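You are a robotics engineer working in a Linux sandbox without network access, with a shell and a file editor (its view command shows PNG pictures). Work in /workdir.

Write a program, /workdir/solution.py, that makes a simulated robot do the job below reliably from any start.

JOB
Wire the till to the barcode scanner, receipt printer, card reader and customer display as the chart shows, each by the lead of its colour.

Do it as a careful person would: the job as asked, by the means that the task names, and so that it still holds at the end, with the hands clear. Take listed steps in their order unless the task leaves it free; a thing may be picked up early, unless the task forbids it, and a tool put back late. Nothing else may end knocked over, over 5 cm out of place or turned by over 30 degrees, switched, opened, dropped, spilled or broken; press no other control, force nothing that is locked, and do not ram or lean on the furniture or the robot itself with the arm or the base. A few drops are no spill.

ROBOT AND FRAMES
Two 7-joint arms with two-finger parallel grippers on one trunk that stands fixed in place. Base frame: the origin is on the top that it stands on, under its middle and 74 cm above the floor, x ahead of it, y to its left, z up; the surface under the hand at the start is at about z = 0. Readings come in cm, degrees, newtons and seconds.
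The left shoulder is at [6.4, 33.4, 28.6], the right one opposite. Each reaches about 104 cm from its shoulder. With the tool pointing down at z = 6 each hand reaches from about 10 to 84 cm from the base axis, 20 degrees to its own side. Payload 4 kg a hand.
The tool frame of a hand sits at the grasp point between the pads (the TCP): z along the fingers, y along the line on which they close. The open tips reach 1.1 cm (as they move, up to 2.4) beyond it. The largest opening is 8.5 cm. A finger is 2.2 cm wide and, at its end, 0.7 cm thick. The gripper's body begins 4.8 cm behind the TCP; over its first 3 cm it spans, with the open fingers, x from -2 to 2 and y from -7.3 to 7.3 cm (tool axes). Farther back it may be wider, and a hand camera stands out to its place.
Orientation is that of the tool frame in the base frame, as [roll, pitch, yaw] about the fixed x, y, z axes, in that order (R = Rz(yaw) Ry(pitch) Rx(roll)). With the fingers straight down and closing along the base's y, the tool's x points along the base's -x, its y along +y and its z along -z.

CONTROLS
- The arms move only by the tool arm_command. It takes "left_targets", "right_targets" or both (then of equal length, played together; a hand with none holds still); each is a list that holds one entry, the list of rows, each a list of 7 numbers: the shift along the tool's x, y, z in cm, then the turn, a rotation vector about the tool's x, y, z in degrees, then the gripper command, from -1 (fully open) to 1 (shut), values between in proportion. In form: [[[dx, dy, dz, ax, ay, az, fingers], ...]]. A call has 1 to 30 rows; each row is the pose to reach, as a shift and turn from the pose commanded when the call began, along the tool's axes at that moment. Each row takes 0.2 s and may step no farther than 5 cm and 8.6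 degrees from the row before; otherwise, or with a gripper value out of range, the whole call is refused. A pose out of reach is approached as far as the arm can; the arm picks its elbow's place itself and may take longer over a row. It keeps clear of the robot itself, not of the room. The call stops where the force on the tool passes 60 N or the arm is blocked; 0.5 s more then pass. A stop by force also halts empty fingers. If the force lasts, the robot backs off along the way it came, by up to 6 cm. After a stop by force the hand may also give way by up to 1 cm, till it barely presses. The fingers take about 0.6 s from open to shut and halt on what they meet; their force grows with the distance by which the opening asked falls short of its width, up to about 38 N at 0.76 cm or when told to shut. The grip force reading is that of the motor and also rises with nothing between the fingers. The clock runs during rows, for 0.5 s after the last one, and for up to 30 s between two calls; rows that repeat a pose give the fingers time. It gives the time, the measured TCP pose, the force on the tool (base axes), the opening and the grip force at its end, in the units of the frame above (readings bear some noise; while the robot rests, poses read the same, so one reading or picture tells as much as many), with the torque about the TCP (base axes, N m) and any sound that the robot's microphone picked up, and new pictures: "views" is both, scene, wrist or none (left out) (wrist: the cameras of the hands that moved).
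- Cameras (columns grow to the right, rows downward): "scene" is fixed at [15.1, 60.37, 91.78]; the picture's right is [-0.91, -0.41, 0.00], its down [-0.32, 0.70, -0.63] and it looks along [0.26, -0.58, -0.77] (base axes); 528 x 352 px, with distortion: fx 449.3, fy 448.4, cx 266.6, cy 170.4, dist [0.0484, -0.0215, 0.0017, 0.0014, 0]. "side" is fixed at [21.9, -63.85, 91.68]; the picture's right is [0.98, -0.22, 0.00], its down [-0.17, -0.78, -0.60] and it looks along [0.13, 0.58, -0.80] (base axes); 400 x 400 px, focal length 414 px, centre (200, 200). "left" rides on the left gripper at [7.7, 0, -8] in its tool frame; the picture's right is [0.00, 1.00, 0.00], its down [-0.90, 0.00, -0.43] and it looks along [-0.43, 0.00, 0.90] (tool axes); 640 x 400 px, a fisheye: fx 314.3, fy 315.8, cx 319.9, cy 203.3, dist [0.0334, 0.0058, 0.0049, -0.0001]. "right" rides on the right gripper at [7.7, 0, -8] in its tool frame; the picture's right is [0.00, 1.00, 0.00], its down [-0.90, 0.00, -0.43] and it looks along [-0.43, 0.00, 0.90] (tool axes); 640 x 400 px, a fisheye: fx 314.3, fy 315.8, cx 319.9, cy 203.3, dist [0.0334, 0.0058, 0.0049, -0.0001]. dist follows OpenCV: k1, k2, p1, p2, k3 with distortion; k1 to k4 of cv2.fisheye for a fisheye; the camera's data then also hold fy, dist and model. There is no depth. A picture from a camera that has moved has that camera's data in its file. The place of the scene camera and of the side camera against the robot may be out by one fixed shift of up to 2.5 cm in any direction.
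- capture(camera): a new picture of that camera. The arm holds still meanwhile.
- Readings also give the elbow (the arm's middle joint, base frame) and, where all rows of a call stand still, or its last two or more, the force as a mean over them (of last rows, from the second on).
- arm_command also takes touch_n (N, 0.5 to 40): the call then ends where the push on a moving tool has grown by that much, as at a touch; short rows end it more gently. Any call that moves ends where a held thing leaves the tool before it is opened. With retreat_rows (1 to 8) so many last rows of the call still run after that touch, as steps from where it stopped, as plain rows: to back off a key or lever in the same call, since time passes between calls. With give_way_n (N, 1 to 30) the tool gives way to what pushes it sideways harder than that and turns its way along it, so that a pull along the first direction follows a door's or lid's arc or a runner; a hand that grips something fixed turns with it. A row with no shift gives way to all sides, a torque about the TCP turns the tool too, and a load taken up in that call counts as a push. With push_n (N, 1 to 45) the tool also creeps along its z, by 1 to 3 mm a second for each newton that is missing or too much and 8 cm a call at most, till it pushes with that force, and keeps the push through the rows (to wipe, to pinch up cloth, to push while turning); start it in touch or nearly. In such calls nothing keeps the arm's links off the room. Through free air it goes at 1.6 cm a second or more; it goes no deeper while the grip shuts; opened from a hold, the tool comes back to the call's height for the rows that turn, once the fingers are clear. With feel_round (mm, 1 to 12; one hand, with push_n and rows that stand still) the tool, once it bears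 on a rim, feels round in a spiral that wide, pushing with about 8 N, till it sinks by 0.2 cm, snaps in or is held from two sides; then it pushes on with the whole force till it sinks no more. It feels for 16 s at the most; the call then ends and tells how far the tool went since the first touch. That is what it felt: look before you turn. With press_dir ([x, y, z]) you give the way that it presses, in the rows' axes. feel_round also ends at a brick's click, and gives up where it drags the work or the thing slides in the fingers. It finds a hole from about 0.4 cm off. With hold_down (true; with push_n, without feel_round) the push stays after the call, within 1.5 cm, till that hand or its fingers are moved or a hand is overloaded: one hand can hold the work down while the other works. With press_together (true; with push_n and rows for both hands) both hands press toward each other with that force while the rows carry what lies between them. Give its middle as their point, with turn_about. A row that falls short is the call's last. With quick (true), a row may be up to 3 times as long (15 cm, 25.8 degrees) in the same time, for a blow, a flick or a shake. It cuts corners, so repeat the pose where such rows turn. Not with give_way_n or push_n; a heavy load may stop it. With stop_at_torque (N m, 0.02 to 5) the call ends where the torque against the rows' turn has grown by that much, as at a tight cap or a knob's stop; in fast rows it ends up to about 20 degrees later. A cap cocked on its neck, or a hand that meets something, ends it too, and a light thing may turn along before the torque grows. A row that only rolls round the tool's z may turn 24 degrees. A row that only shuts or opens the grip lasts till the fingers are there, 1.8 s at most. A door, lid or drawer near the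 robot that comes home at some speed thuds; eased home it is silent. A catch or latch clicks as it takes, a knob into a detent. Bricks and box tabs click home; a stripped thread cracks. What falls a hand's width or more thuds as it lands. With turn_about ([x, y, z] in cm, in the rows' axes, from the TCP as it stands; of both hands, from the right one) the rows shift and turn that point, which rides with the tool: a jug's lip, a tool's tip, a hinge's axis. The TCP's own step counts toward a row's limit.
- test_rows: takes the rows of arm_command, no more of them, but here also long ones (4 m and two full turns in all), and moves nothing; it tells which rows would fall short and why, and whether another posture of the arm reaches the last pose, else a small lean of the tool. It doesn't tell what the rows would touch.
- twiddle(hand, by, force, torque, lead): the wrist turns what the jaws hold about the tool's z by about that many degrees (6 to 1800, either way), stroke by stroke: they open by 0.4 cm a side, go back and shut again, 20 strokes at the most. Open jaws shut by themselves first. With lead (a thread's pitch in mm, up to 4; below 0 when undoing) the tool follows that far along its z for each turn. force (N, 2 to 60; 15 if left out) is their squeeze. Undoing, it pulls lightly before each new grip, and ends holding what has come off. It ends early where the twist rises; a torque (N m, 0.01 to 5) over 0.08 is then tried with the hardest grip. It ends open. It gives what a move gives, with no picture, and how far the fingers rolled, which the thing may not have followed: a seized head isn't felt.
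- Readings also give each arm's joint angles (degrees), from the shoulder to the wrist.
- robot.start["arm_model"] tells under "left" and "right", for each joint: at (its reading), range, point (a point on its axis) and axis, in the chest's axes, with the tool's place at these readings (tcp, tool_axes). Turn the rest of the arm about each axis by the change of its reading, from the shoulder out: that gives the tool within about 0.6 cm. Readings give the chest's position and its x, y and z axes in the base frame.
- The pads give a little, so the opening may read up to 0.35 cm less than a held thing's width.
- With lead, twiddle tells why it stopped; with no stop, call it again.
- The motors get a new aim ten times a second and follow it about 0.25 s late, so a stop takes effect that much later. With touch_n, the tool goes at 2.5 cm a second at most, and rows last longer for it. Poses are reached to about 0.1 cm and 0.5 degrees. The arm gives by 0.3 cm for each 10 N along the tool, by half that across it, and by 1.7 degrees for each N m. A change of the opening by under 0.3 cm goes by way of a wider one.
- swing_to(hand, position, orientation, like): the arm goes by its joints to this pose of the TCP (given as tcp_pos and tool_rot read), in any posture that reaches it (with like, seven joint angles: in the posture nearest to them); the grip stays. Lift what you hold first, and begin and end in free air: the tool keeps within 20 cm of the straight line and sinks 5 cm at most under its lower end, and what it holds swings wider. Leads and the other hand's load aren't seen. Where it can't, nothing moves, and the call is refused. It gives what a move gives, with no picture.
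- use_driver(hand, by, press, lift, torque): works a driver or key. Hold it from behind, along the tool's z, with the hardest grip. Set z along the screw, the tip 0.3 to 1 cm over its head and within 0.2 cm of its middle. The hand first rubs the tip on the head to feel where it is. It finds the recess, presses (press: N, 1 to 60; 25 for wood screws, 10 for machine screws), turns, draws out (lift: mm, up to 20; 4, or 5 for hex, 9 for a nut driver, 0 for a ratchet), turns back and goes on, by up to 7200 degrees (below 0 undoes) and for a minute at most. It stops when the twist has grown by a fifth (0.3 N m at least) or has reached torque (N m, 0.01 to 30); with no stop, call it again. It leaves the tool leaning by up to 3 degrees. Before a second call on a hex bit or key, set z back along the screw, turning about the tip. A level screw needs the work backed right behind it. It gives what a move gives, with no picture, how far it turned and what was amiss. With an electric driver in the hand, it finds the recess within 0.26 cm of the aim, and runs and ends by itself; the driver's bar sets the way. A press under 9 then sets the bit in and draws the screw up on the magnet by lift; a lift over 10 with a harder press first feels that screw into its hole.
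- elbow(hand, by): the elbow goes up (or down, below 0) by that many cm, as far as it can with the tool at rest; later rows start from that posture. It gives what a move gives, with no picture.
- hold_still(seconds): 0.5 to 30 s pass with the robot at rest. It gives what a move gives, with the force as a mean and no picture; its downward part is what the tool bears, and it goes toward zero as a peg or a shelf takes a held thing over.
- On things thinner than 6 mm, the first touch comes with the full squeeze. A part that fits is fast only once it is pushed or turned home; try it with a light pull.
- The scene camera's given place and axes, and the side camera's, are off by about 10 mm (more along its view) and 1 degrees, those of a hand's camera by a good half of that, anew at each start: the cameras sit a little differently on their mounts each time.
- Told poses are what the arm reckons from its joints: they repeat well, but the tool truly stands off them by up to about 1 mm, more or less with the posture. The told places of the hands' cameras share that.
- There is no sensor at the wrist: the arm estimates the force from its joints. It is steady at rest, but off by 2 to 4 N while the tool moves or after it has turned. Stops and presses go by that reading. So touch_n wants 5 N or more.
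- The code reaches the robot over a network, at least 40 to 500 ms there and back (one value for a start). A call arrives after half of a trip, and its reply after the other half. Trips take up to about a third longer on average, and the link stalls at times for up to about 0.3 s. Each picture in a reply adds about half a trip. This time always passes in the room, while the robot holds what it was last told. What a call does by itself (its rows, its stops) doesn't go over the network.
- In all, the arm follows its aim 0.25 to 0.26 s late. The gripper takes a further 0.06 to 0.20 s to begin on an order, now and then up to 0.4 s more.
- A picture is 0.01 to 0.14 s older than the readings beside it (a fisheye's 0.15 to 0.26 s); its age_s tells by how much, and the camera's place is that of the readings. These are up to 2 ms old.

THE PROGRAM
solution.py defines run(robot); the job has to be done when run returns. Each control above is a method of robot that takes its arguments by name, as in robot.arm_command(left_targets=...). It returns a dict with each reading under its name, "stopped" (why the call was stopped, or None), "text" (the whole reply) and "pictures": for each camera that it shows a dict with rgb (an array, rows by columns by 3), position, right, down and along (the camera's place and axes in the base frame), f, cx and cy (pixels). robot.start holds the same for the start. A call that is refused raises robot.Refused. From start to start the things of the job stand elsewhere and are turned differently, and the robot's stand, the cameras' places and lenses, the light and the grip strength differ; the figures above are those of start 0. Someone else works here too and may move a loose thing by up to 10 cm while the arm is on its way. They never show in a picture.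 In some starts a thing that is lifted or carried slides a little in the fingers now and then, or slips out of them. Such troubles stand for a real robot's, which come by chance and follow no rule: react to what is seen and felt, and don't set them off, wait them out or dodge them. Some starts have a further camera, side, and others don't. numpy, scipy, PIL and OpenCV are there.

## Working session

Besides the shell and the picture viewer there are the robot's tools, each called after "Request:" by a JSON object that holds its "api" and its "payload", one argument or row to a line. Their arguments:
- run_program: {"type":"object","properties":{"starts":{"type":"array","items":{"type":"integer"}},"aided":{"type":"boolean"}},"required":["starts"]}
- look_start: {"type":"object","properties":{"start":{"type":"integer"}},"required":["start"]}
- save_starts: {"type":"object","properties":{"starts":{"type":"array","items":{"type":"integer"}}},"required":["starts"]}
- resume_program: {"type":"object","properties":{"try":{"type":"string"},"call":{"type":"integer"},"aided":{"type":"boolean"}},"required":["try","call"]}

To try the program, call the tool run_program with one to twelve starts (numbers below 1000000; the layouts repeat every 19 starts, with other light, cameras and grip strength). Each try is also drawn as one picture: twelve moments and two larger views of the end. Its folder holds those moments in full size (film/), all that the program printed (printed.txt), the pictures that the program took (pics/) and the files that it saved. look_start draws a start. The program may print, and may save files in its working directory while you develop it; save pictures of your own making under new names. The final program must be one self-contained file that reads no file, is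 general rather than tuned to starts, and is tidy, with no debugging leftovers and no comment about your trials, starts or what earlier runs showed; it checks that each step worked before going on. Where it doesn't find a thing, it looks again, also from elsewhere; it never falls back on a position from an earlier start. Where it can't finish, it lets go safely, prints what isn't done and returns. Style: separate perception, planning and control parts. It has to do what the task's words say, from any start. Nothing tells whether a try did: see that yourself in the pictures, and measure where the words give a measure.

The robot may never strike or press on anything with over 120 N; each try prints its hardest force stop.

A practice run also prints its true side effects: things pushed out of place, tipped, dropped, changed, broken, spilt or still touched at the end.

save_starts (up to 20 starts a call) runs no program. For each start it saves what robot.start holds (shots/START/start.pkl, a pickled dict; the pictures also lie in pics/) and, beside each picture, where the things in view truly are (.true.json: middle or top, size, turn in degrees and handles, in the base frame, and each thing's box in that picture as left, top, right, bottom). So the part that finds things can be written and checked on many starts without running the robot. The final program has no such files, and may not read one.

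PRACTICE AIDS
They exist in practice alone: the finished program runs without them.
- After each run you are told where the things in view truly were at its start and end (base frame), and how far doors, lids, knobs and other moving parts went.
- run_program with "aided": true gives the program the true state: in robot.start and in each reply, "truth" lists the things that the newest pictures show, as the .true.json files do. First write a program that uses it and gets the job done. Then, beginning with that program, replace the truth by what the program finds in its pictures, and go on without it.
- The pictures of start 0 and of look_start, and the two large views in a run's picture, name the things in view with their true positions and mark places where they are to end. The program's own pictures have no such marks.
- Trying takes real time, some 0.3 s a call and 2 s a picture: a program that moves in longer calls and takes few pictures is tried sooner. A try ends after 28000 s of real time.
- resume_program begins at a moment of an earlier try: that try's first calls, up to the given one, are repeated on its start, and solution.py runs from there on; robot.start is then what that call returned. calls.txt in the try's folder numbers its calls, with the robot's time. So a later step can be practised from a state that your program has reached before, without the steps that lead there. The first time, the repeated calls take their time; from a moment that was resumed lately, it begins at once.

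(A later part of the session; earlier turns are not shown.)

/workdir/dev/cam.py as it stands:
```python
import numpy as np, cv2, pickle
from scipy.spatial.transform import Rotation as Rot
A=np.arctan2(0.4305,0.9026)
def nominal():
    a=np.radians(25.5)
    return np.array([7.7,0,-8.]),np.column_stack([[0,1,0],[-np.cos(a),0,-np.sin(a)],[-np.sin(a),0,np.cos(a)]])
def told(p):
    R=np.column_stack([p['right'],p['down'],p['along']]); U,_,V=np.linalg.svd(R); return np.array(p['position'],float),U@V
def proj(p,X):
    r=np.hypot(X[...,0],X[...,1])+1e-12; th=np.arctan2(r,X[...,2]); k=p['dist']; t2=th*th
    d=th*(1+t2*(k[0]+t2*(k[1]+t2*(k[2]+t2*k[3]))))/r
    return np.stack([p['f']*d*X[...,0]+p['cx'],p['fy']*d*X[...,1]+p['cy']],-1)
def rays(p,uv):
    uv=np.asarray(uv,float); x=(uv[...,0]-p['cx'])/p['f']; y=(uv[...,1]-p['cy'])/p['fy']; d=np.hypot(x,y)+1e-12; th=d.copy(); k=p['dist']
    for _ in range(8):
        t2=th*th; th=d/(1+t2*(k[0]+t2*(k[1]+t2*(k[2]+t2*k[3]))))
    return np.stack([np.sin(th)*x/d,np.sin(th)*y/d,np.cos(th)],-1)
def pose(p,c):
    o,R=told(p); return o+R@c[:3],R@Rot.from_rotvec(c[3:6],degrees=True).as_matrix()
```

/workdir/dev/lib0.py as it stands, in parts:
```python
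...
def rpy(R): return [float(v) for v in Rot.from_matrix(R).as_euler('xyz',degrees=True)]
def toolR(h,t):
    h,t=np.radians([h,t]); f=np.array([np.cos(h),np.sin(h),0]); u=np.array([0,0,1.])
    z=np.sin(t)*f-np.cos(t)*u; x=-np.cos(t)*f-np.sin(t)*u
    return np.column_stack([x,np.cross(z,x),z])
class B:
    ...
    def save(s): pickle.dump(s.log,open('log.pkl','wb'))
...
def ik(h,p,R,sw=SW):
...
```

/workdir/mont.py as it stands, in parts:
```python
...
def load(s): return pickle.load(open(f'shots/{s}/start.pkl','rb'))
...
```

View /tmp/a.png

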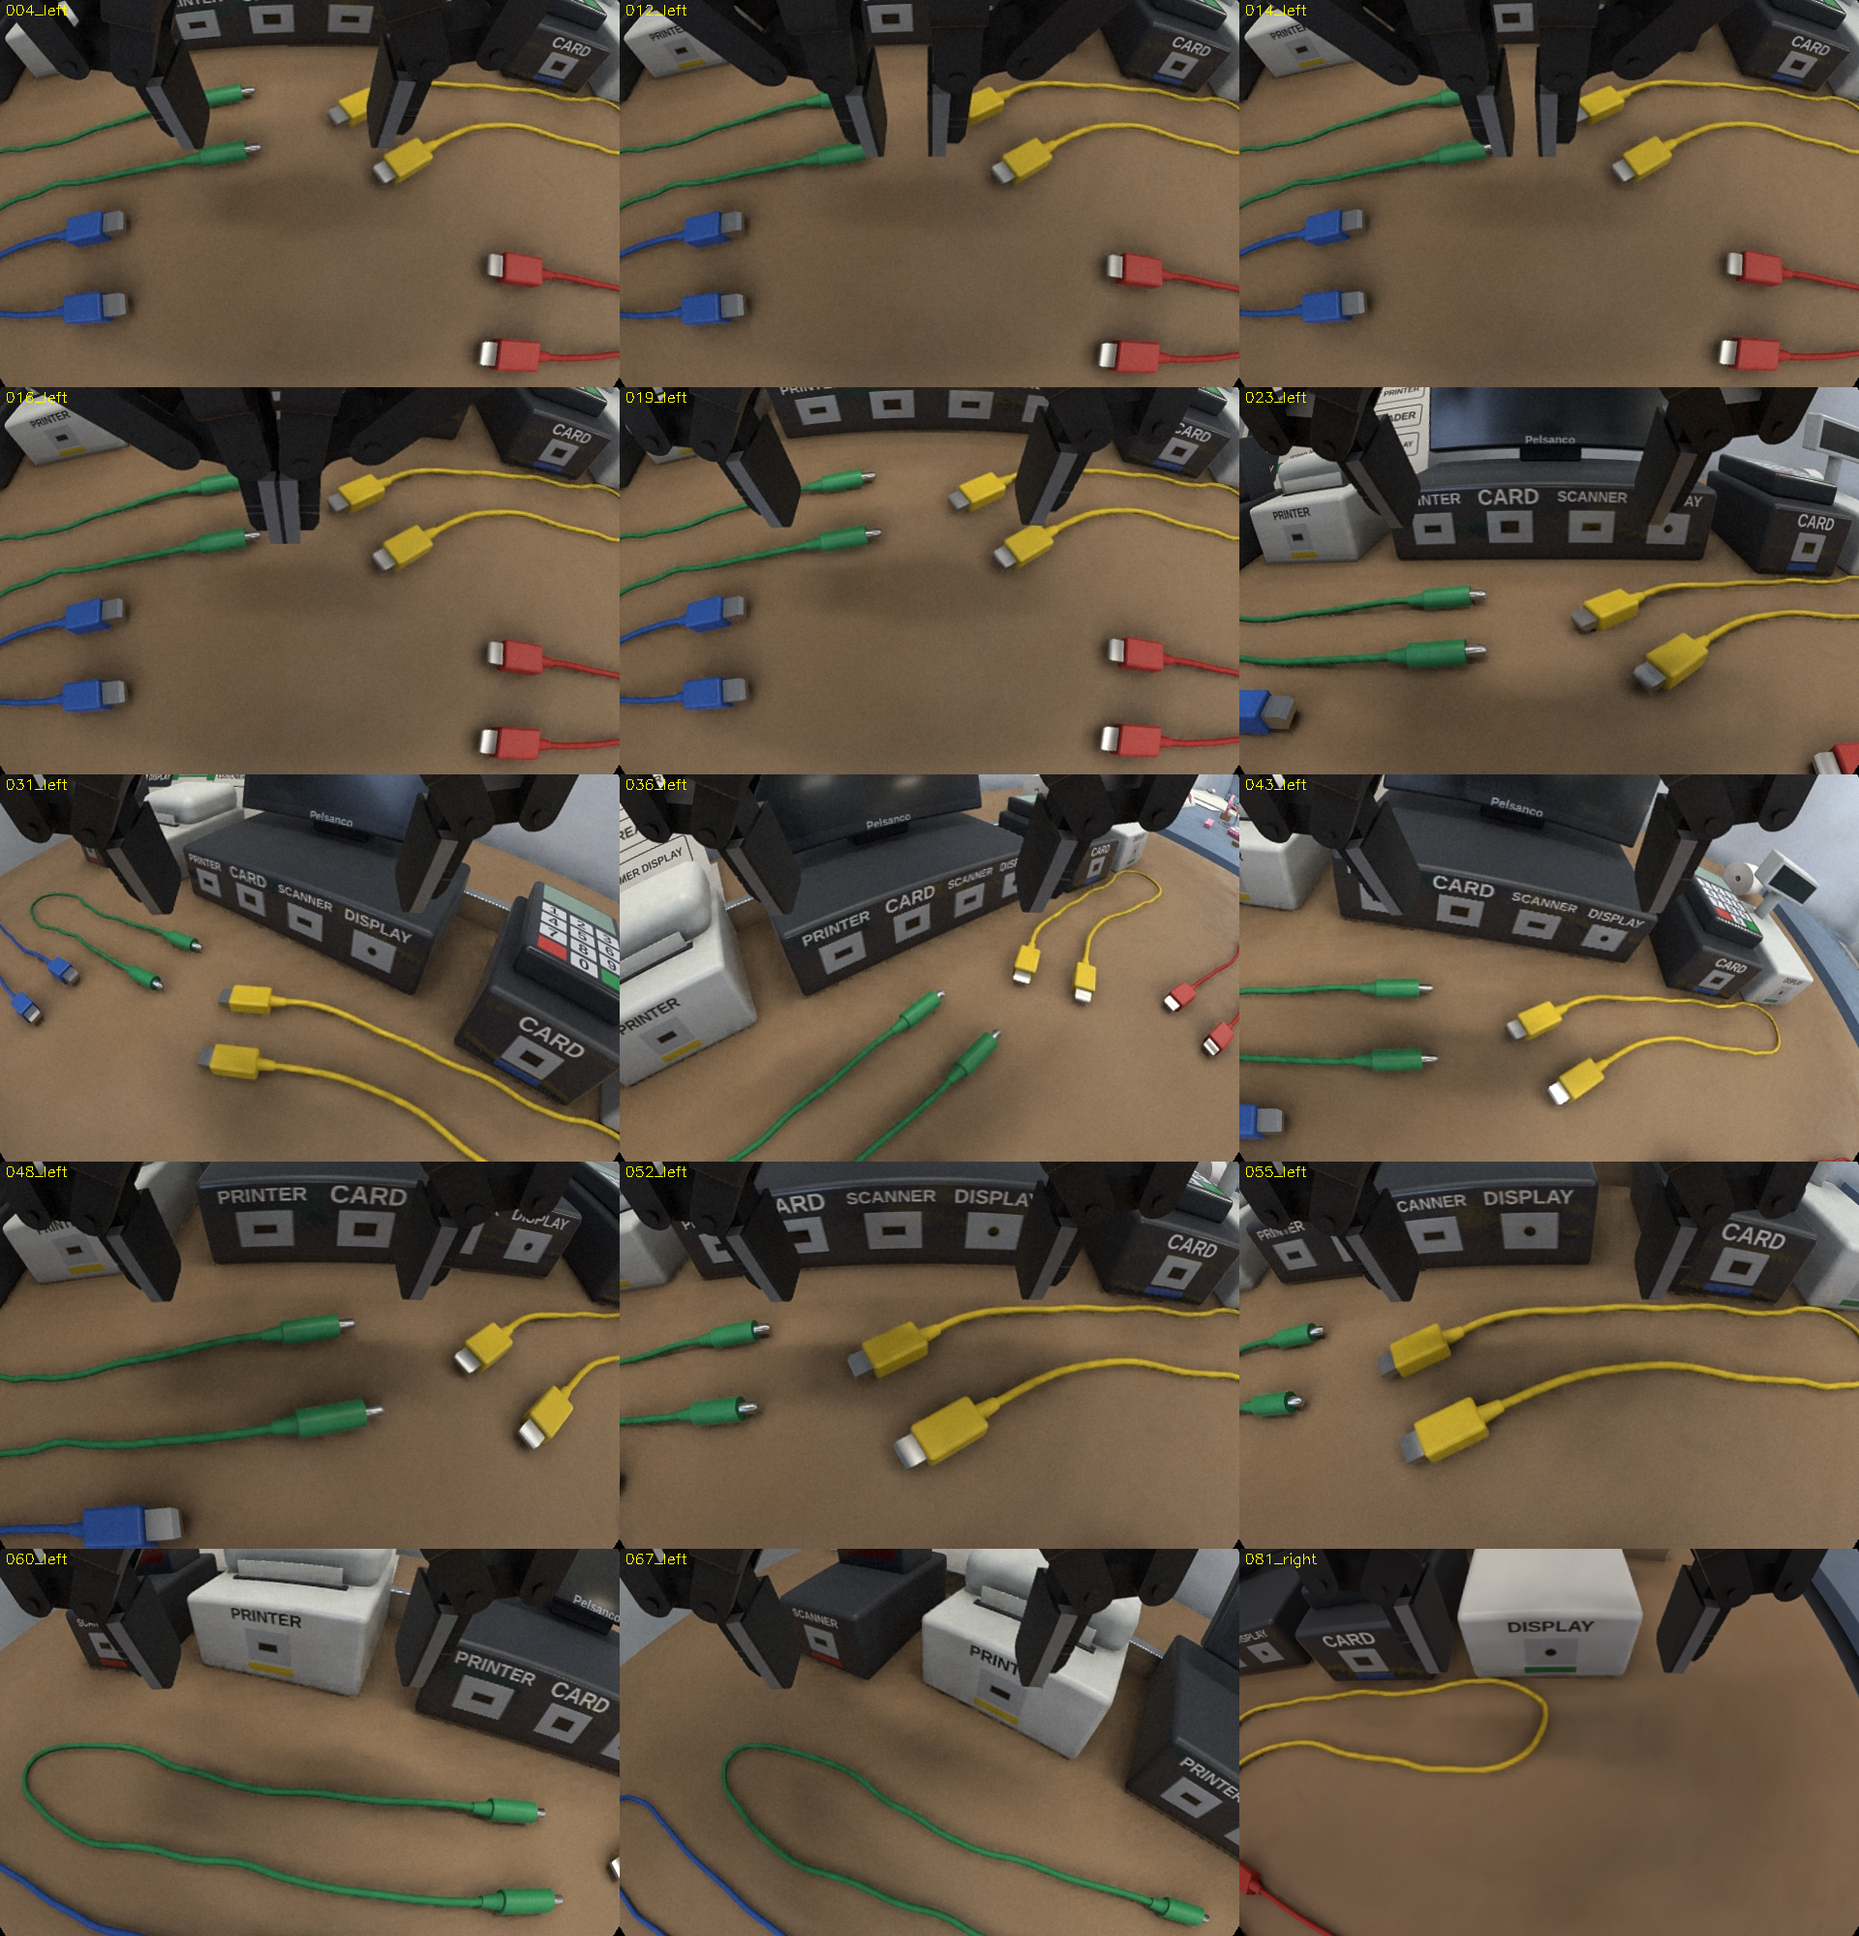

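```bash
cd /workdir; cat > dev/ba2.py <<'E'
import sys; sys.path[:0]=['dev']
from cam import *; from lib0 import Rof
from scipy.optimize import least_squares
def ba(P,c=np.zeros(6),verbose=True):
    sift=cv2.SIFT_create(contrastThreshold=0.012,enable_precise_upscale=True)
    F=[]
    for p in P:
        g=cv2.cvtColor(p['rgb'],cv2.COLOR_RGB2GRAY); k,d=sift.detectAndCompute(g,None); k2=[i for i,a in enumerate(k) if a.size<9]
        F.append((np.array([k[i].pt for i in k2]),d[k2]))
    M=[]
    for i in range(len(P)):
      for j in range(i):
        if np.linalg.norm(told(P[i])[0]-told(P[j])[0])<1.5: continue
        for a,b in cv2.BFMatcher().knnMatch(F[i][1],F[j][1],k=2):
            if a.distance<0.7*b.distance and np.linalg.norm(F[i][0][a.queryIdx]-F[j][0][a.trainIdx])>3: M.append((i,j,*F[i][0][a.queryIdx],*F[j][0][a.trainIdx],a.queryIdx,a.trainIdx))
    M=np.array(M); O=np.array([told(p)[0] for p in P]); RR=np.array([told(p)[1] for p in P]); p0=P[0]
    I=M[:,0].astype(int); J=M[:,1].astype(int); a=rays(p0,M[:,2:4]); b=rays(p0,M[:,4:6])
    def geo(c):
        o=O+RR@c[:3]; R=RR@Rot.from_rotvec(c[3:6],degrees=True).as_matrix()
        return np.einsum('nij,nj->ni',R[I],a),np.einsum('nij,nj->ni',R[J],b),o[I]-o[J],o,R
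    def res(c):
        A,B,t,_,_=geo(c); e=np.einsum('ni,ni->n',np.cross(A,B),t); return 314*e/np.sqrt((np.cross(A,t)**2).sum(1)+(np.cross(B,t)**2).sum(1))
    for fs in (4,1.5,0.6): c=least_squares(res,c,loss='cauchy',f_scale=fs).x
    # tracks
    A,B,t,o,R=geo(c); n=np.cross(A,B); da=np.einsum('ni,ni->n',np.cross(-t,B),n)/(n*n).sum(1); X=o[I]+da[:,None]*A
    ok=(np.abs(res(c))<1.5)&(da>6)&(da<45)&(X[:,2]>-1)
    par={}
    def f(x):
        while par.setdefault(x,x)!=x: x=par[x]
        return x
    cen={}
    for m,x in zip(M[ok],X[ok]): par[f((int(m[0]),int(m[6])))]=f((int(m[1]),int(m[7])))
    T={}
    for k in list(par): T.setdefault(f(k),[]).append(k)
    T=[t for t in T.values() if len(t)>=4]
    vi=np.array([k[0] for t in T for k in t]); ti=np.array([n for n,t in enumerate(T) for k in t]); uv=np.array([F[k[0]][0][k[1]] for t in T for k in t]); rr=rays(p0,uv)
    def res2(c,w):
        o=O+RR@c[:3]; R=RR@Rot.from_rotvec(c[3:6],degrees=True).as_matrix(); d=np.einsum('nij,nj->ni',R[vi],rr)
        Q=(np.eye(3)-d[:,:,None]*d[:,None])*w[:,None,None]; H=np.zeros((len(T),3,3)); g=np.zeros((len(T),3)); np.add.at(H,ti,Q); np.add.at(g,ti,np.einsum('nij,nj->ni',Q,o[vi]))
        X=np.linalg.solve(H+1e-12*np.eye(3),g[...,None])[...,0]
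        return proj(p0,np.einsum('nji,nj->ni',R[vi],X[ti]-o[vi]))-uv
    w=np.ones(len(vi))
    for it in range(12):
        e=np.linalg.norm(res2(c,w),axis=1); w=1/(1+(e/max(0.7,5-it))**2)**2
        if it>5: c=least_squares(lambda c:(res2(c,w)*np.sqrt(w)[:,None]).ravel(),c).x
    if verbose: print(len(T),len(vi),c.round(3),np.percentile(e,[25,50,75]).round(2))
    return c
if __name__=='__main__':
    L=pickle.load(open(sys.argv[1],'rb')); h=sys.argv[2]
    P=[r['pictures'][h] for r in L if r.get('pictures') and h in r['pictures']]
    c=ba(P); ba(P[::2]); ba(P[1::2])
E
python3 dev/ba2.py runs/003_start0/log.pkl left
```

```text
431 2865 [-0.845  0.323  0.49  -0.038  0.09   0.035] [0.21 0.54 1.45]
140 711 [-0.808  0.286  0.526 -0.065  0.095 -0.009] [0.17 0.39 1.2 ]
78 404 [-0.979  0.325  0.467  0.033  0.16  -0.004] [0.15 0.31 0.97]
```

```bash
cd /workdir; cat > dev/rect.py <<'E'
import sys; sys.path[:0]=['dev']
from cam import *
L=pickle.load(open('runs/003_start0/log.pkl','rb')); P=[r['pictures']['left'] for r in L if r.get('pictures') and 'left' in r['pictures']]
c=np.array([-0.845,0.323,0.49,-0.038,0.09,0.035])
def rect(p,o,u,v,us,vs):
    O,R=pose(p,c); X=np.array(o)+us[None,:,None]*np.array(u)+vs[:,None,None]*np.array(v); uv=proj(p,(X-O)@R).astype(np.float32)
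    return cv2.remap(p['rgb'],uv[...,0],uv[...,1],cv2.INTER_CUBIC)
if __name__=='__main__':
    us=np.arange(-13,13,0.025); vs=np.arange(7,-0.5,-0.025)
    rows=[]
    for ids,o in (((9,8,12,14,17,18),(43,-10,0)),((23,24,27,25),(43,19,0))):
        st=np.array([rect(P[i],o,(0,-1,0),(0,0,1),us,vs) for i in ids]); rows+= [st[0],np.median(st,0).astype(np.uint8)]
    im=np.vstack(rows); im=(255*(im/255.)**0.7).astype(np.uint8)
    for k in range(0,1040,40): im[:6,k]=255
    for k in range(0,280,40): im[k,:6]=255
    cv2.imwrite('/tmp/a.png',im[:,:,::-1])
    # hole centroids
    from scipy import ndimage as ni
    for y0 in (-1.3,-7.1,-12.9,-18.7):
        H=np.zeros((3,3));g=np.zeros(3);out=[]
        for i in (8,9,10,11,12,13,14,15,17,18,19,20,21):
            u=np.arange(-2.5,2.5,0.02); v=np.arange(4.8,1,-0.02); r=rect(P[i],(43,y0,0),(0,-1,0),(0,0,1),u,v).mean(2); r=ni.gaussian_filter(r,1)
            th=(np.percentile(r,85)+np.percentile(r,15))/2; m=r>th; lab,n=ni.label(m); k=np.argmax(np.bincount(lab.ravel())[1:])+1; m=lab==k; fl=ni.binary_fill_holes(m); hole=fl&~m
            if hole.sum()<300 or fl.sum()<0.92*np.ptp(np.nonzero(fl)[0])*np.ptp(np.nonzero(fl)[1]): continue
            yy,xx=np.nonzero(hole); X=np.array([43,y0-u[0]-0.02*xx.mean(),v[0]-0.02*yy.mean()]); O=pose(P[i],c)[0]; d=(X-O)/np.linalg.norm(X-O); Q=np.eye(3)-np.outer(d,d); H+=Q; g+=Q@O
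            Y,XX=np.nonzero(fl); out.append([xx.std()*.02*12**.5,yy.std()*.02*12**.5,XX.std()*.02*12**.5,Y.std()*.02*12**.5,(XX.mean()-xx.mean())*.02,(Y.mean()-yy.mean())*.02])
        print(np.linalg.solve(H,g).round(3),len(out),np.median(out,0).round(3))
E
python3 dev/rect.py
```

```text
[42.857 -1.325  2.866] 9 [ 1.35   0.595  3.244  2.489  0.03  -0.019]
[42.854 -7.103  2.846] 12 [ 1.329  0.929  3.228  2.491  0.015 -0.022]
[ 42.867 -12.912   2.818] 11 [ 1.354  0.594  3.232  2.496 -0.014 -0.02 ]
[ 42.867 -18.684   2.811] 10 [ 5.910e-01  5.890e-01  3.222e+00  2.491e+00 -3.000e-03 -2.800e-02]
```

View /tmp/a.png

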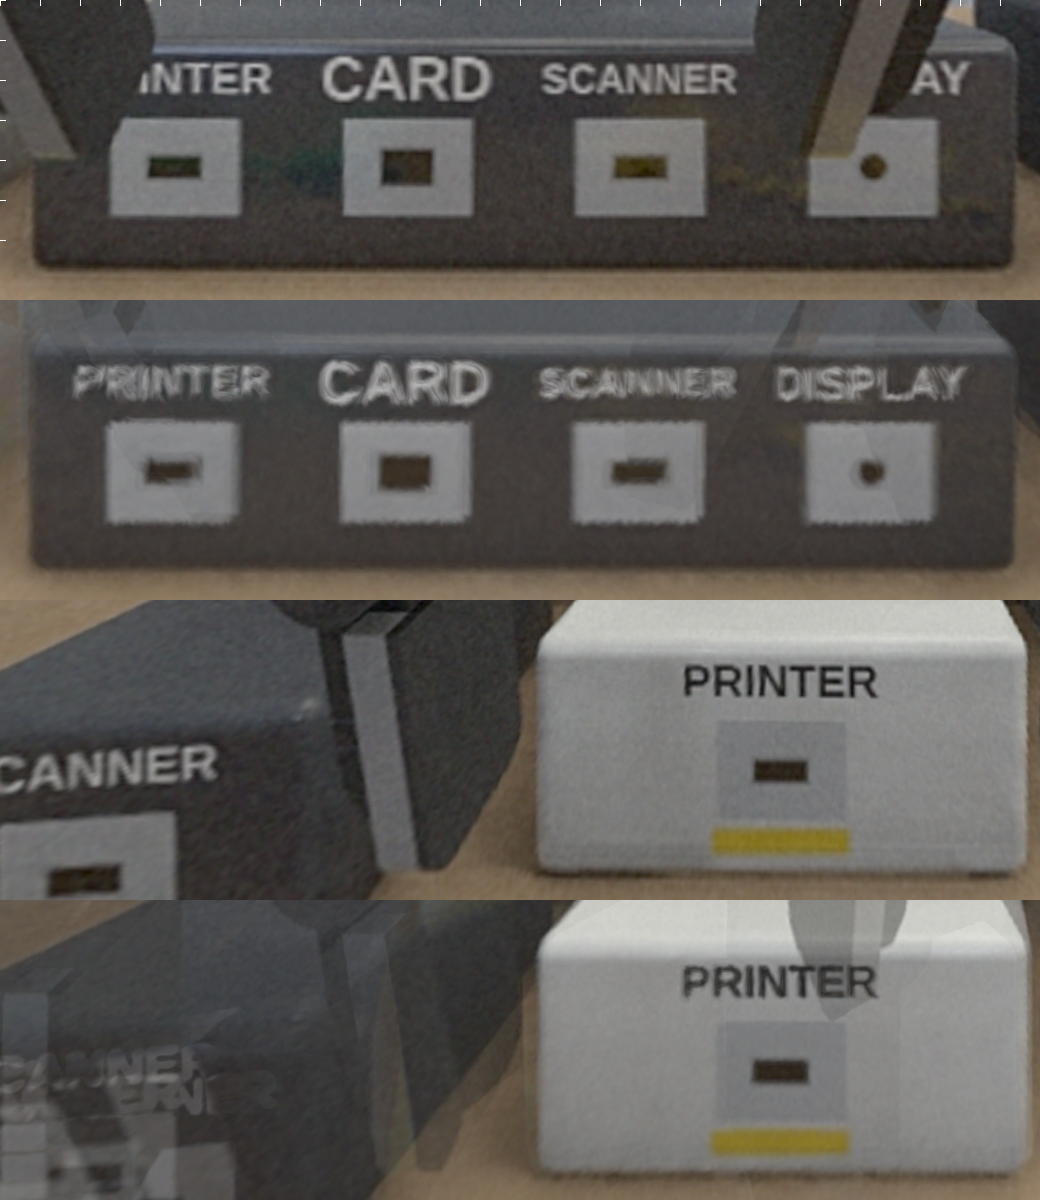

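```bash
cd /workdir; python3 - <<'E'
import pickle
L=pickle.load(open('runs/003_start0/log.pkl','rb'))
print([(r['left_width'],r['left_finger_force']) for r in L[2:17]])
E
cat >> dev/lib0.py <<'E'
class C(B):
    def __init__(s,robot):
        B.__init__(s,robot); s.cmd={h:B.pose(s,h) for h in ('left','right')}
    def say(s,h,tag=''):
        r=s.last; extra=[l for l in r['text'].split('\n') if not l.startswith(('left','right','time','chest'))]
        print(tag,r['time'],r[h+'_tcp_pos'],r[h+'_tool_rot'],'F',r[h+'_contact_force'],'M',r[h+'_moment'],'w',r[h+'_width'],r[h+'_finger_force'],r['stopped'] or '',extra or '')
    def go(s,h,p,R=None,g=None,views='none',step=3.,ang=8.,hold=0,tag='',**kw):
        if g is not None: s.g[h]=g
        p0,R0=s.cmd[h]; R=R0 if R is None else R
        d=R0.T@(np.array(p)-p0); w=Rot.from_matrix(R0.T@R).as_rotvec(degrees=True)
        n=int(max(1,np.ceil(np.linalg.norm(d)/step),np.ceil(np.linalg.norm(w)/ang)))
        rows=[[*map(float,d*min(k,n)/n),*map(float,w*min(k,n)/n),s.g[h]] for k in range(1,n+1+hold)]
        s.last=s.r.arm_command(**{h+'_targets':[rows]},views=views,**kw); s.log.append(s.last)
        s.cmd[h]=s.pose(h) if s.last['stopped'] or 'push_n' in kw else (np.array(p,float),R)
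        s.say(h,tag); return s.last
    def swing(s,h,p,R,sw=0,br=0):
        q,E=ik(h,p,R,np.radians([float(sw)]))
        s.last=s.r.swing_to(hand=h,position=[float(v) for v in p],orientation=rpy(R),like=[float(v) for v in q[br,0]]); s.log.append(s.last)
        s.cmd[h]=(np.array(p,float),R); s.say(h,'swing'); print('   ',q[br,0].round(),s.last[h+'_joint angles'])
def fwd(h): return np.array([np.cos(np.radians(h)),np.sin(np.radians(h)),0])
E
cat dev/lib0.py > solution.py; cat >> solution.py <<'E'
def plug(b,h,c,hd,sock,sh,gz=2.55,pz=0.55):
    f=fwd(hd); p=np.array([*c,gz])-0.35*f; up=np.array([0,0,1.])
    b.go(h,p+8*up,toolR(hd,0),g=0.1,hold=2,views='wrist',tag='above')
    b.go(h,p,step=1.5,hold=2,views='wrist',tag='down')
    b.go(h,p,g=1,views='wrist',tag='shut')
    b.go(h,p+4*up,step=1.5,hold=2,views='wrist',tag='lift')
    f=fwd(sh); s=np.array(sock)+(gz-pz)*up-2.7*f
    b.go(h,s-3*f+2*up,toolR(sh,0),step=2,hold=2,views='both',tag='carry'); print(b.last[h+'_joint angles'])
    b.go(h,s-1*f,step=1,hold=3,views='wrist',tag='front')
    for d in (-0.2,0.1,0.4,0.7,0.9,1.1,1.3,1.5):
        r=b.go(h,s+d*f,step=0.15,hold=3,tag=f'in {d}',views='wrist' if d in(0.4,1.5) else 'none')
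        if np.linalg.norm(r[h+'_contact_force'])>28: break
    p=b.cmd[h][0]
    b.go(h,p-0.4*f,step=0.1,hold=3,tag='back')
    b.go(h,p-0.6*f,step=0.1,hold=3,tag='back')
    b.go(h,p,step=0.1,hold=3,tag='again')
    b.go(h,p-0.3*f,step=0.1,hold=1,tag='ease')
    b.go(h,p-0.3*f,g=0.3,views='wrist',tag='open')
    b.go(h,p-1*f+6*up,hold=1,views='both',tag='away')
def run(robot):
    b=C(robot); h='left'
    b.swing(h,[36,-13,15],toolR(121,0))
    plug(b,h,[36.2,-13.3],121,[42.86,-1.32,2.85],0)
    b.go(h,[33,-12,12],toolR(90,0),hold=1,views='both')
    print([t for t in b.last['truth'] if 'yellow plug' in t['name']])
    b.save()
E
```

```text
[(6.45, 0.1), (6.45, 0.0), (4.24, 0.1), (4.24, 0.0), (2.51, 0.0), (2.51, 0.1), (1.73, 0.0), (1.73, 0.0), (1.05, 0.1), (1.05, 0.1), (0.0, 27.9), (0.0, 27.1), (8.53, 0.1), (8.53, 0.1), (8.53, 0.1)]
```

Request:
{"api": "run_program", "payload": {
  "starts": [0],
  "aided": true
}}

```text
start 0: the program ran to its end; ended at 48 s after 22 calls; force stops 0; side effects: none; picture: runs/004_start0/film.png
truly, at the start (base frame, cm): red lead middle [18.8, -37.7, 0.3]; red plug middle [24.9, -22.0, 0.6], turned -13.0 degrees; red plug middle [20.3, -20.9, 0.6], turned -13.0 degrees; yellow lead middle [37.0, -30.5, 0.3]; yellow plug middle [36.2, -13.3, 0.6], turned 31.0 degrees; yellow plug middle [32.1, -15.8, 0.6], turned 31.0 degrees; blue lead middle [21.3, 19.3, 0.3]; blue plug middle [27.4, 3.4, 0.7], turned -167.0 degrees; blue plug middle [22.7, 2.4, 0.7], turned -167.0 degrees; green lead middle [32.0, 12.2, 0.3]; green plug middle [37.2, -3.9, 0.6], turned -170.0 degrees; green plug middle [32.5, -4.7, 0.6], turned -170.0 degrees; customer display middle [47.0, -43.8, 7.3], turned -89.0 degrees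; card reader middle [47.0, -31.4, 4.0], turned -93.0 degrees; till roll middle [71.0, -60.0, 3.3], turned -65.0 degrees; receipt printer middle [49.5, 12.5, 4.7], turned -90.0 degrees
truly, at the end (base frame, cm): red lead middle [18.8, -37.7, 0.3]; red plug middle [24.9, -22.0, 0.6], turned -13.0 degrees; red plug middle [20.3, -20.9, 0.6], turned -13.0 degrees; yellow lead middle [31.1, -15.2, 0.6]; yellow plug middle [41.2, -1.3, 2.8], turned -90.0 degrees; yellow plug middle [27.9, -3.1, 0.6], turned 6.0 degrees; blue lead middle [21.3, 19.3, 0.3]; blue plug middle [27.4, 3.4, 0.7], turned -167.0 degrees; blue plug middle [22.7, 2.4, 0.7], turned -167.0 degrees; green lead middle [32.0, 12.2, 0.3]; green plug middle [37.2, -3.9, 0.6], turned -170.0 degrees; green plug middle [32.5, -4.7, 0.6], turned -170.0 degrees; till middle [49.5, -10.0, 9.7], turned -90.0 degrees; customer display middle [47.0, -43.8, 7.3], turned -89.0 degrees; card reader middle [47.0, -31.4, 4.0], turned -93.0 degrees; receipt printer middle [49.5, 12.5, 4.7], turned -90.0 degrees
.1, 5.7] M [-0.27, 0.12, 0.43] w 3.89 0.1  
down 11.3 [36.37, -13.6, 2.54] [180.0, 0.0, -58.9] F [2.8, 1.9, 5.7] M [-0.34, 0.12, 0.5] w 3.89 0.0  
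shut 12.5 [36.37, -13.6, 2.53] [180.0, 0.0, -58.9] F [2.6, 1.9, 5.2] M [-0.3, 0.13, 0.5] w 1.67 37.8  
lift 14.1 [36.37, -13.66, 6.57] [180.0, 0.0, -58.9] F [2.7, 2.4, 3.9] M [-0.26, 0.2, 0.55] w 1.67 38.2  
carry 18.3 [37.13, -1.34, 6.86] [179.6, 0.1, -179.9] F [0.2, -0.4, 0.6] M [0.1, -0.1, 0.0] w 1.73 37.9  
[26.7, 43.4, -33.3, 100.3, 31.8, 46.3, 104.4]
front 20.1 [39.12, -1.26, 4.87] [-179.9, 0.2, -179.9] F [0.5, 0.2, 0.5] M [-0.02, -0.16, -0.04] w 1.73 37.8  
in -0.2 22.5 [40.0, -1.28, 4.83] [-179.9, 0.2, -179.9] F [0.0, 0.1, -0.3] M [-0.04, -0.25, -0.02] w 1.73 38.1  
in 0.1 24.3 [40.24, -1.27, 4.84] [-179.9, 0.2, -179.9] F [0.6, 0.4, 0.1] M [0.04, -0.06, -0.05] w 1.73 37.6  
in 0.4 25.9 [40.5, -1.33, 4.78] [180.0, -0.2, -179.8] F [-2.9, 1.2, -1.4] M [0.05, -0.05, 0.08] w 1.73 37.8  
in 0.7 27.7 [40.58, -1.33, 4.81] [180.0, -0.3, -179.9] F [-5.2, 0.1, -1.6] M [0.08, -0.01, 0.01] w 1.73 38.0  
in 0.9 29.2 [40.7, -1.37, 4.79] [179.9, -0.5, -179.9] F [-7.2, 1.0, -1.0] M [0.17, -0.01, 0.05] w 1.73 37.7  
in 1.1 30.8 [40.74, -1.34, 4.81] [179.9, -0.6, -180.0] F [-8.8, 0.8, -0.5] M [0.12, 0.03, 0.01] w 1.73 38.2  
in 1.3 32.4 [40.82, -1.32, 4.8] [179.8, -0.7, 180.0] F [-10.0, 1.0, 0.9] M [0.23, 0.12, -0.01] w 1.73 37.5  
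in 1.5 33.9 [40.87, -1.33, 4.82] [179.8, -0.7, 179.9] F [-11.7, 1.8, 3.4] M [0.16, 0.16, 0.02] w 1.73 37.3  
back 35.9 [40.87, -1.33, 4.81] [179.9, -0.5, 180.0] F [-7.2, 1.2, 0.9] M [0.17, 0.08, 0.07] w 1.67 37.9  
back 37.7 [40.87, -1.33, 4.8] [-180.0, -0.3, -179.9] F [-4.7, 0.4, -0.5] M [0.22, -0.01, 0.04] w 1.67 37.5  
again 40.3 [40.89, -1.33, 4.82] [179.8, -0.7, 179.9] F [-12.6, 2.0, 3.2] M [0.27, 0.03, 0.08] w 1.67 37.4  
ease 41.6 [40.89, -1.33, 4.81] [179.9, -0.5, 180.0] F [-7.2, 1.3, -0.4] M [0.28, 0.11, 0.03] w 1.67 37.6  
open 43.5 [40.89, -1.33, 4.81] [179.9, -0.6, 180.0] F [0.5, -0.1, 0.4] M [0.31, 0.01, -0.07] w 3.0 0.1  
away 44.9 [40.67, -1.33, 10.84] [-179.8, 0.1, -180.0] F [0.4, 0.2, -0.3] M [0.01, 0.05, -0.13] w 3.0 0.1  
 48.2 [33.02, -12.01, 11.94] [179.9, 0.0, -89.9] F [1.9, 2.1, 3.9] M [-0.36, 0.1, 0.47] w 3.0 0.0  
[{'name': 'yellow plug', 'centre': [41.2, -1.3, 2.8], 'size': [1.7, 1.1, 4.7], 'yaw': -90.0, 'tilt': 90, 'foot_top_z': [2.3, 3.4]}, {'name': 'yellow plug', 'centre': [27.9, -3.1, 0.6], 'size': [1.7, 1.1, 4.7], 'yaw': 6.0, 'tilt': 90, 'foot_top_z': [0.0, 1.1]}]
```

```bash
cd /workdir; head -3 runs/004_start0/printed.txt; p=runs/004_start0/pics; ls $p | grep png | tr '\n' ' '; cat > dev/crop.py <<'E'
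import cv2,sys,numpy as np
# crop.py out cols scale x0 y0 x1 y1 files (upright coords)
out,cols,sc=sys.argv[1],int(sys.argv[2]),float(sys.argv[3]); x0,y0,x1,y1=map(int,sys.argv[4:8])
ims=[]
for f in sys.argv[8:]:
    im=cv2.imread(f)[::-1,::-1][y0:y1,x0:x1]; im=(255*(im/255.)**0.75).astype(np.uint8)
    im=cv2.resize(im,None,fx=sc,fy=sc,interpolation=cv2.INTER_CUBIC)
    cv2.putText(im,f.split('/')[-1][:-4],(5,15),0,0.5,(0,255,255),1); ims.append(im)
while len(ims)%cols: ims.append(np.zeros_like(ims[0]))
cv2.imwrite(out,np.vstack([np.hstack(ims[i:i+cols]) for i in range(0,len(ims),cols)]))
E
python3 dev/crop.py /tmp/a.png 4 2.2 210 0 410 240 $(ls $p/*left.png | sed -n '3,11p' | grep -v 004_)
```

```text
swing 7.7 [35.98, -13.01, 14.99] [179.9, 0.2, -58.9] F [2.5, 1.7, 4.2] M [-0.28, 0.27, 0.6] w 8.53 0.1  
    [57. 40.  0. 78.  0. 62.  2.] [56.4, 40.4, -0.7, 77.5, 0.4, 62.3, 1.8]
above 9.1 [36.35, -13.6, 10.53] [-180.0, 0.1, -58.9] F [2.5, 2.1, 5.7] M [-0.27, 0.12, 0.43] w 3.89 0.1  
000_left.png 000_right.png 000_scene.png 000_side.png 003_left.png 004_left.png 005_left.png 006_left.png 008_left.png 008_scene.png 009_left.png 013_left.png 019_left.png 026_left.png 027_left.png 027_scene.png 028_left.png 028_scene.png Traceback (most recent call last):
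  File "/workdir/dev/crop.py", line 10, in <module>
    cv2.imwrite(out,np.vstack([np.hstack(ims[i:i+cols]) for i in range(0,len(ims),cols)]))
                    ~~~~~~~~~^^^^^^^^^^^^^^^^^^^^^^^^^^^^^^^^^^^^^^^^^^^^^^^^^^^^^^^^^^^^
    return _nx.concatenate(arrs, 0, dtype=dtype, casting=casting)
           ~~~~~~~~~~~~~~~^^^^^^^^^^^^^^^^^^^^^^^^^^^^^^^^^^^^^^^
ValueError: need at least one array to concatenate
```

View /tmp/a.png

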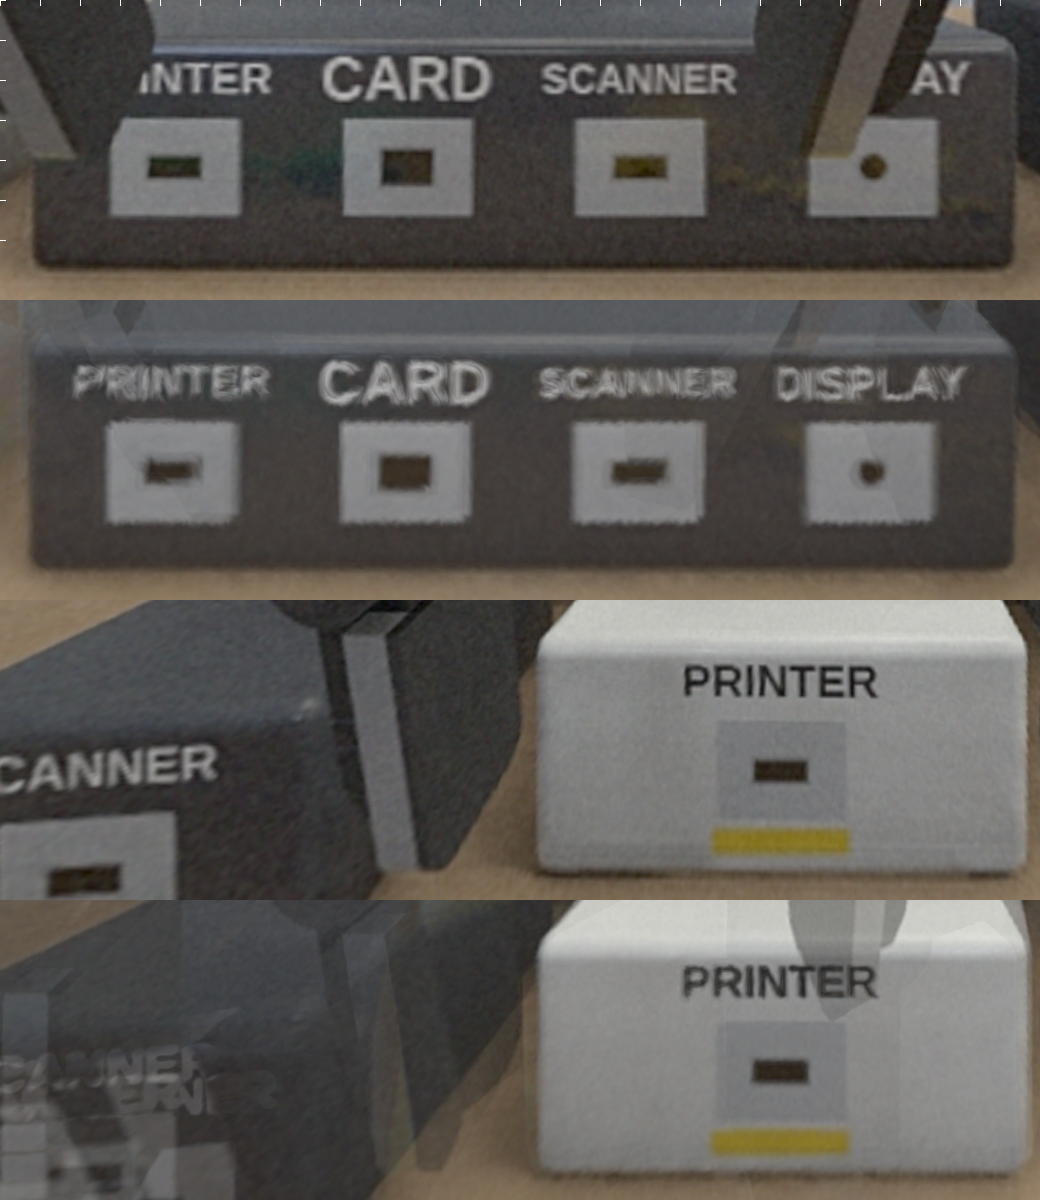

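```bash
cd /workdir; p=runs/004_start0/pics; python3 dev/crop.py /tmp/b.png 4 2.2 210 0 410 240 $p/{004,005,006,009,013,019,026,027}_left.png
```

```text
(no output)
```

View /tmp/b.png

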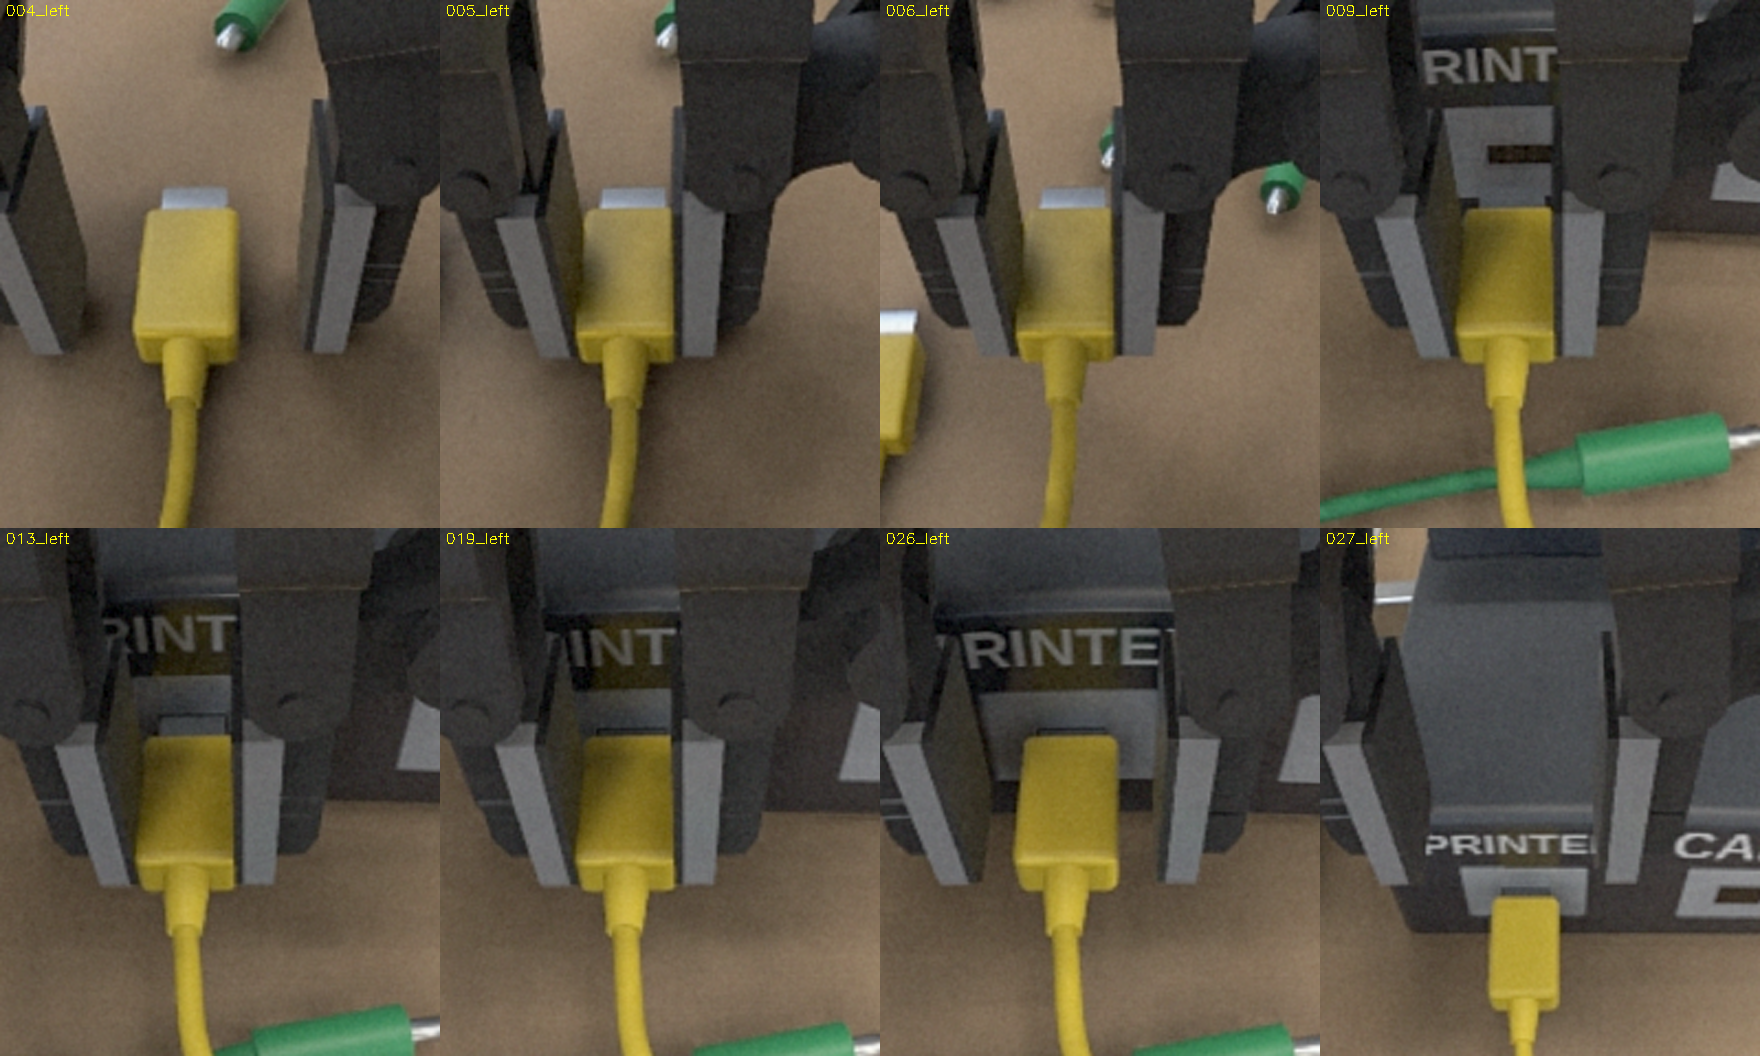

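```bash
cd /workdir; cat runs/004_start0/calls.txt | tr '\n' ';'; cat dev/lib0.py > solution.py; cat >> solution.py <<'E'
def run(robot):
    b=C(robot); h='left'; b.g[h]=1; f=fwd(0); s=b.cmd[h][0]; b.say(h)
    for d in np.arange(0.3,3.1,0.3):
        r=b.go(h,s+d*f,step=0.15,hold=3,tag=f'in {d:.1f}')
        if np.linalg.norm(r[h+'_contact_force'])>34: break
    p=b.cmd[h][0]
    b.go(h,p,views='wrist')
    for d in np.arange(0.5,4.1,0.5):
        r=b.go(h,p-d*f,step=0.15,hold=3,tag=f'back {d:.1f}')
        if r[h+'_contact_force'][0]>20: break
    b.go(h,b.cmd[h][0],views='both')
    print([t for t in b.last['truth'] if 'yellow plug' in t['name']])
    b.save()
E
```

```text
1 7.7 s swing_to;2 9.1 s arm_command;3 11.3 s arm_command;4 12.5 s arm_command;5 14.1 s arm_command;6 18.3 s arm_command;7 20.1 s arm_command;8 22.5 s arm_command;9 24.3 s arm_command;10 25.9 s arm_command;11 27.7 s arm_command;12 29.2 s arm_command;13 30.8 s arm_command;14 32.4 s arm_command;15 33.9 s arm_command;16 35.9 s arm_command;17 37.7 s arm_command;18 40.3 s arm_command;19 41.6 s arm_command;20 43.5 s arm_command;21 44.9 s arm_command;22 48.2 s arm_command;
```

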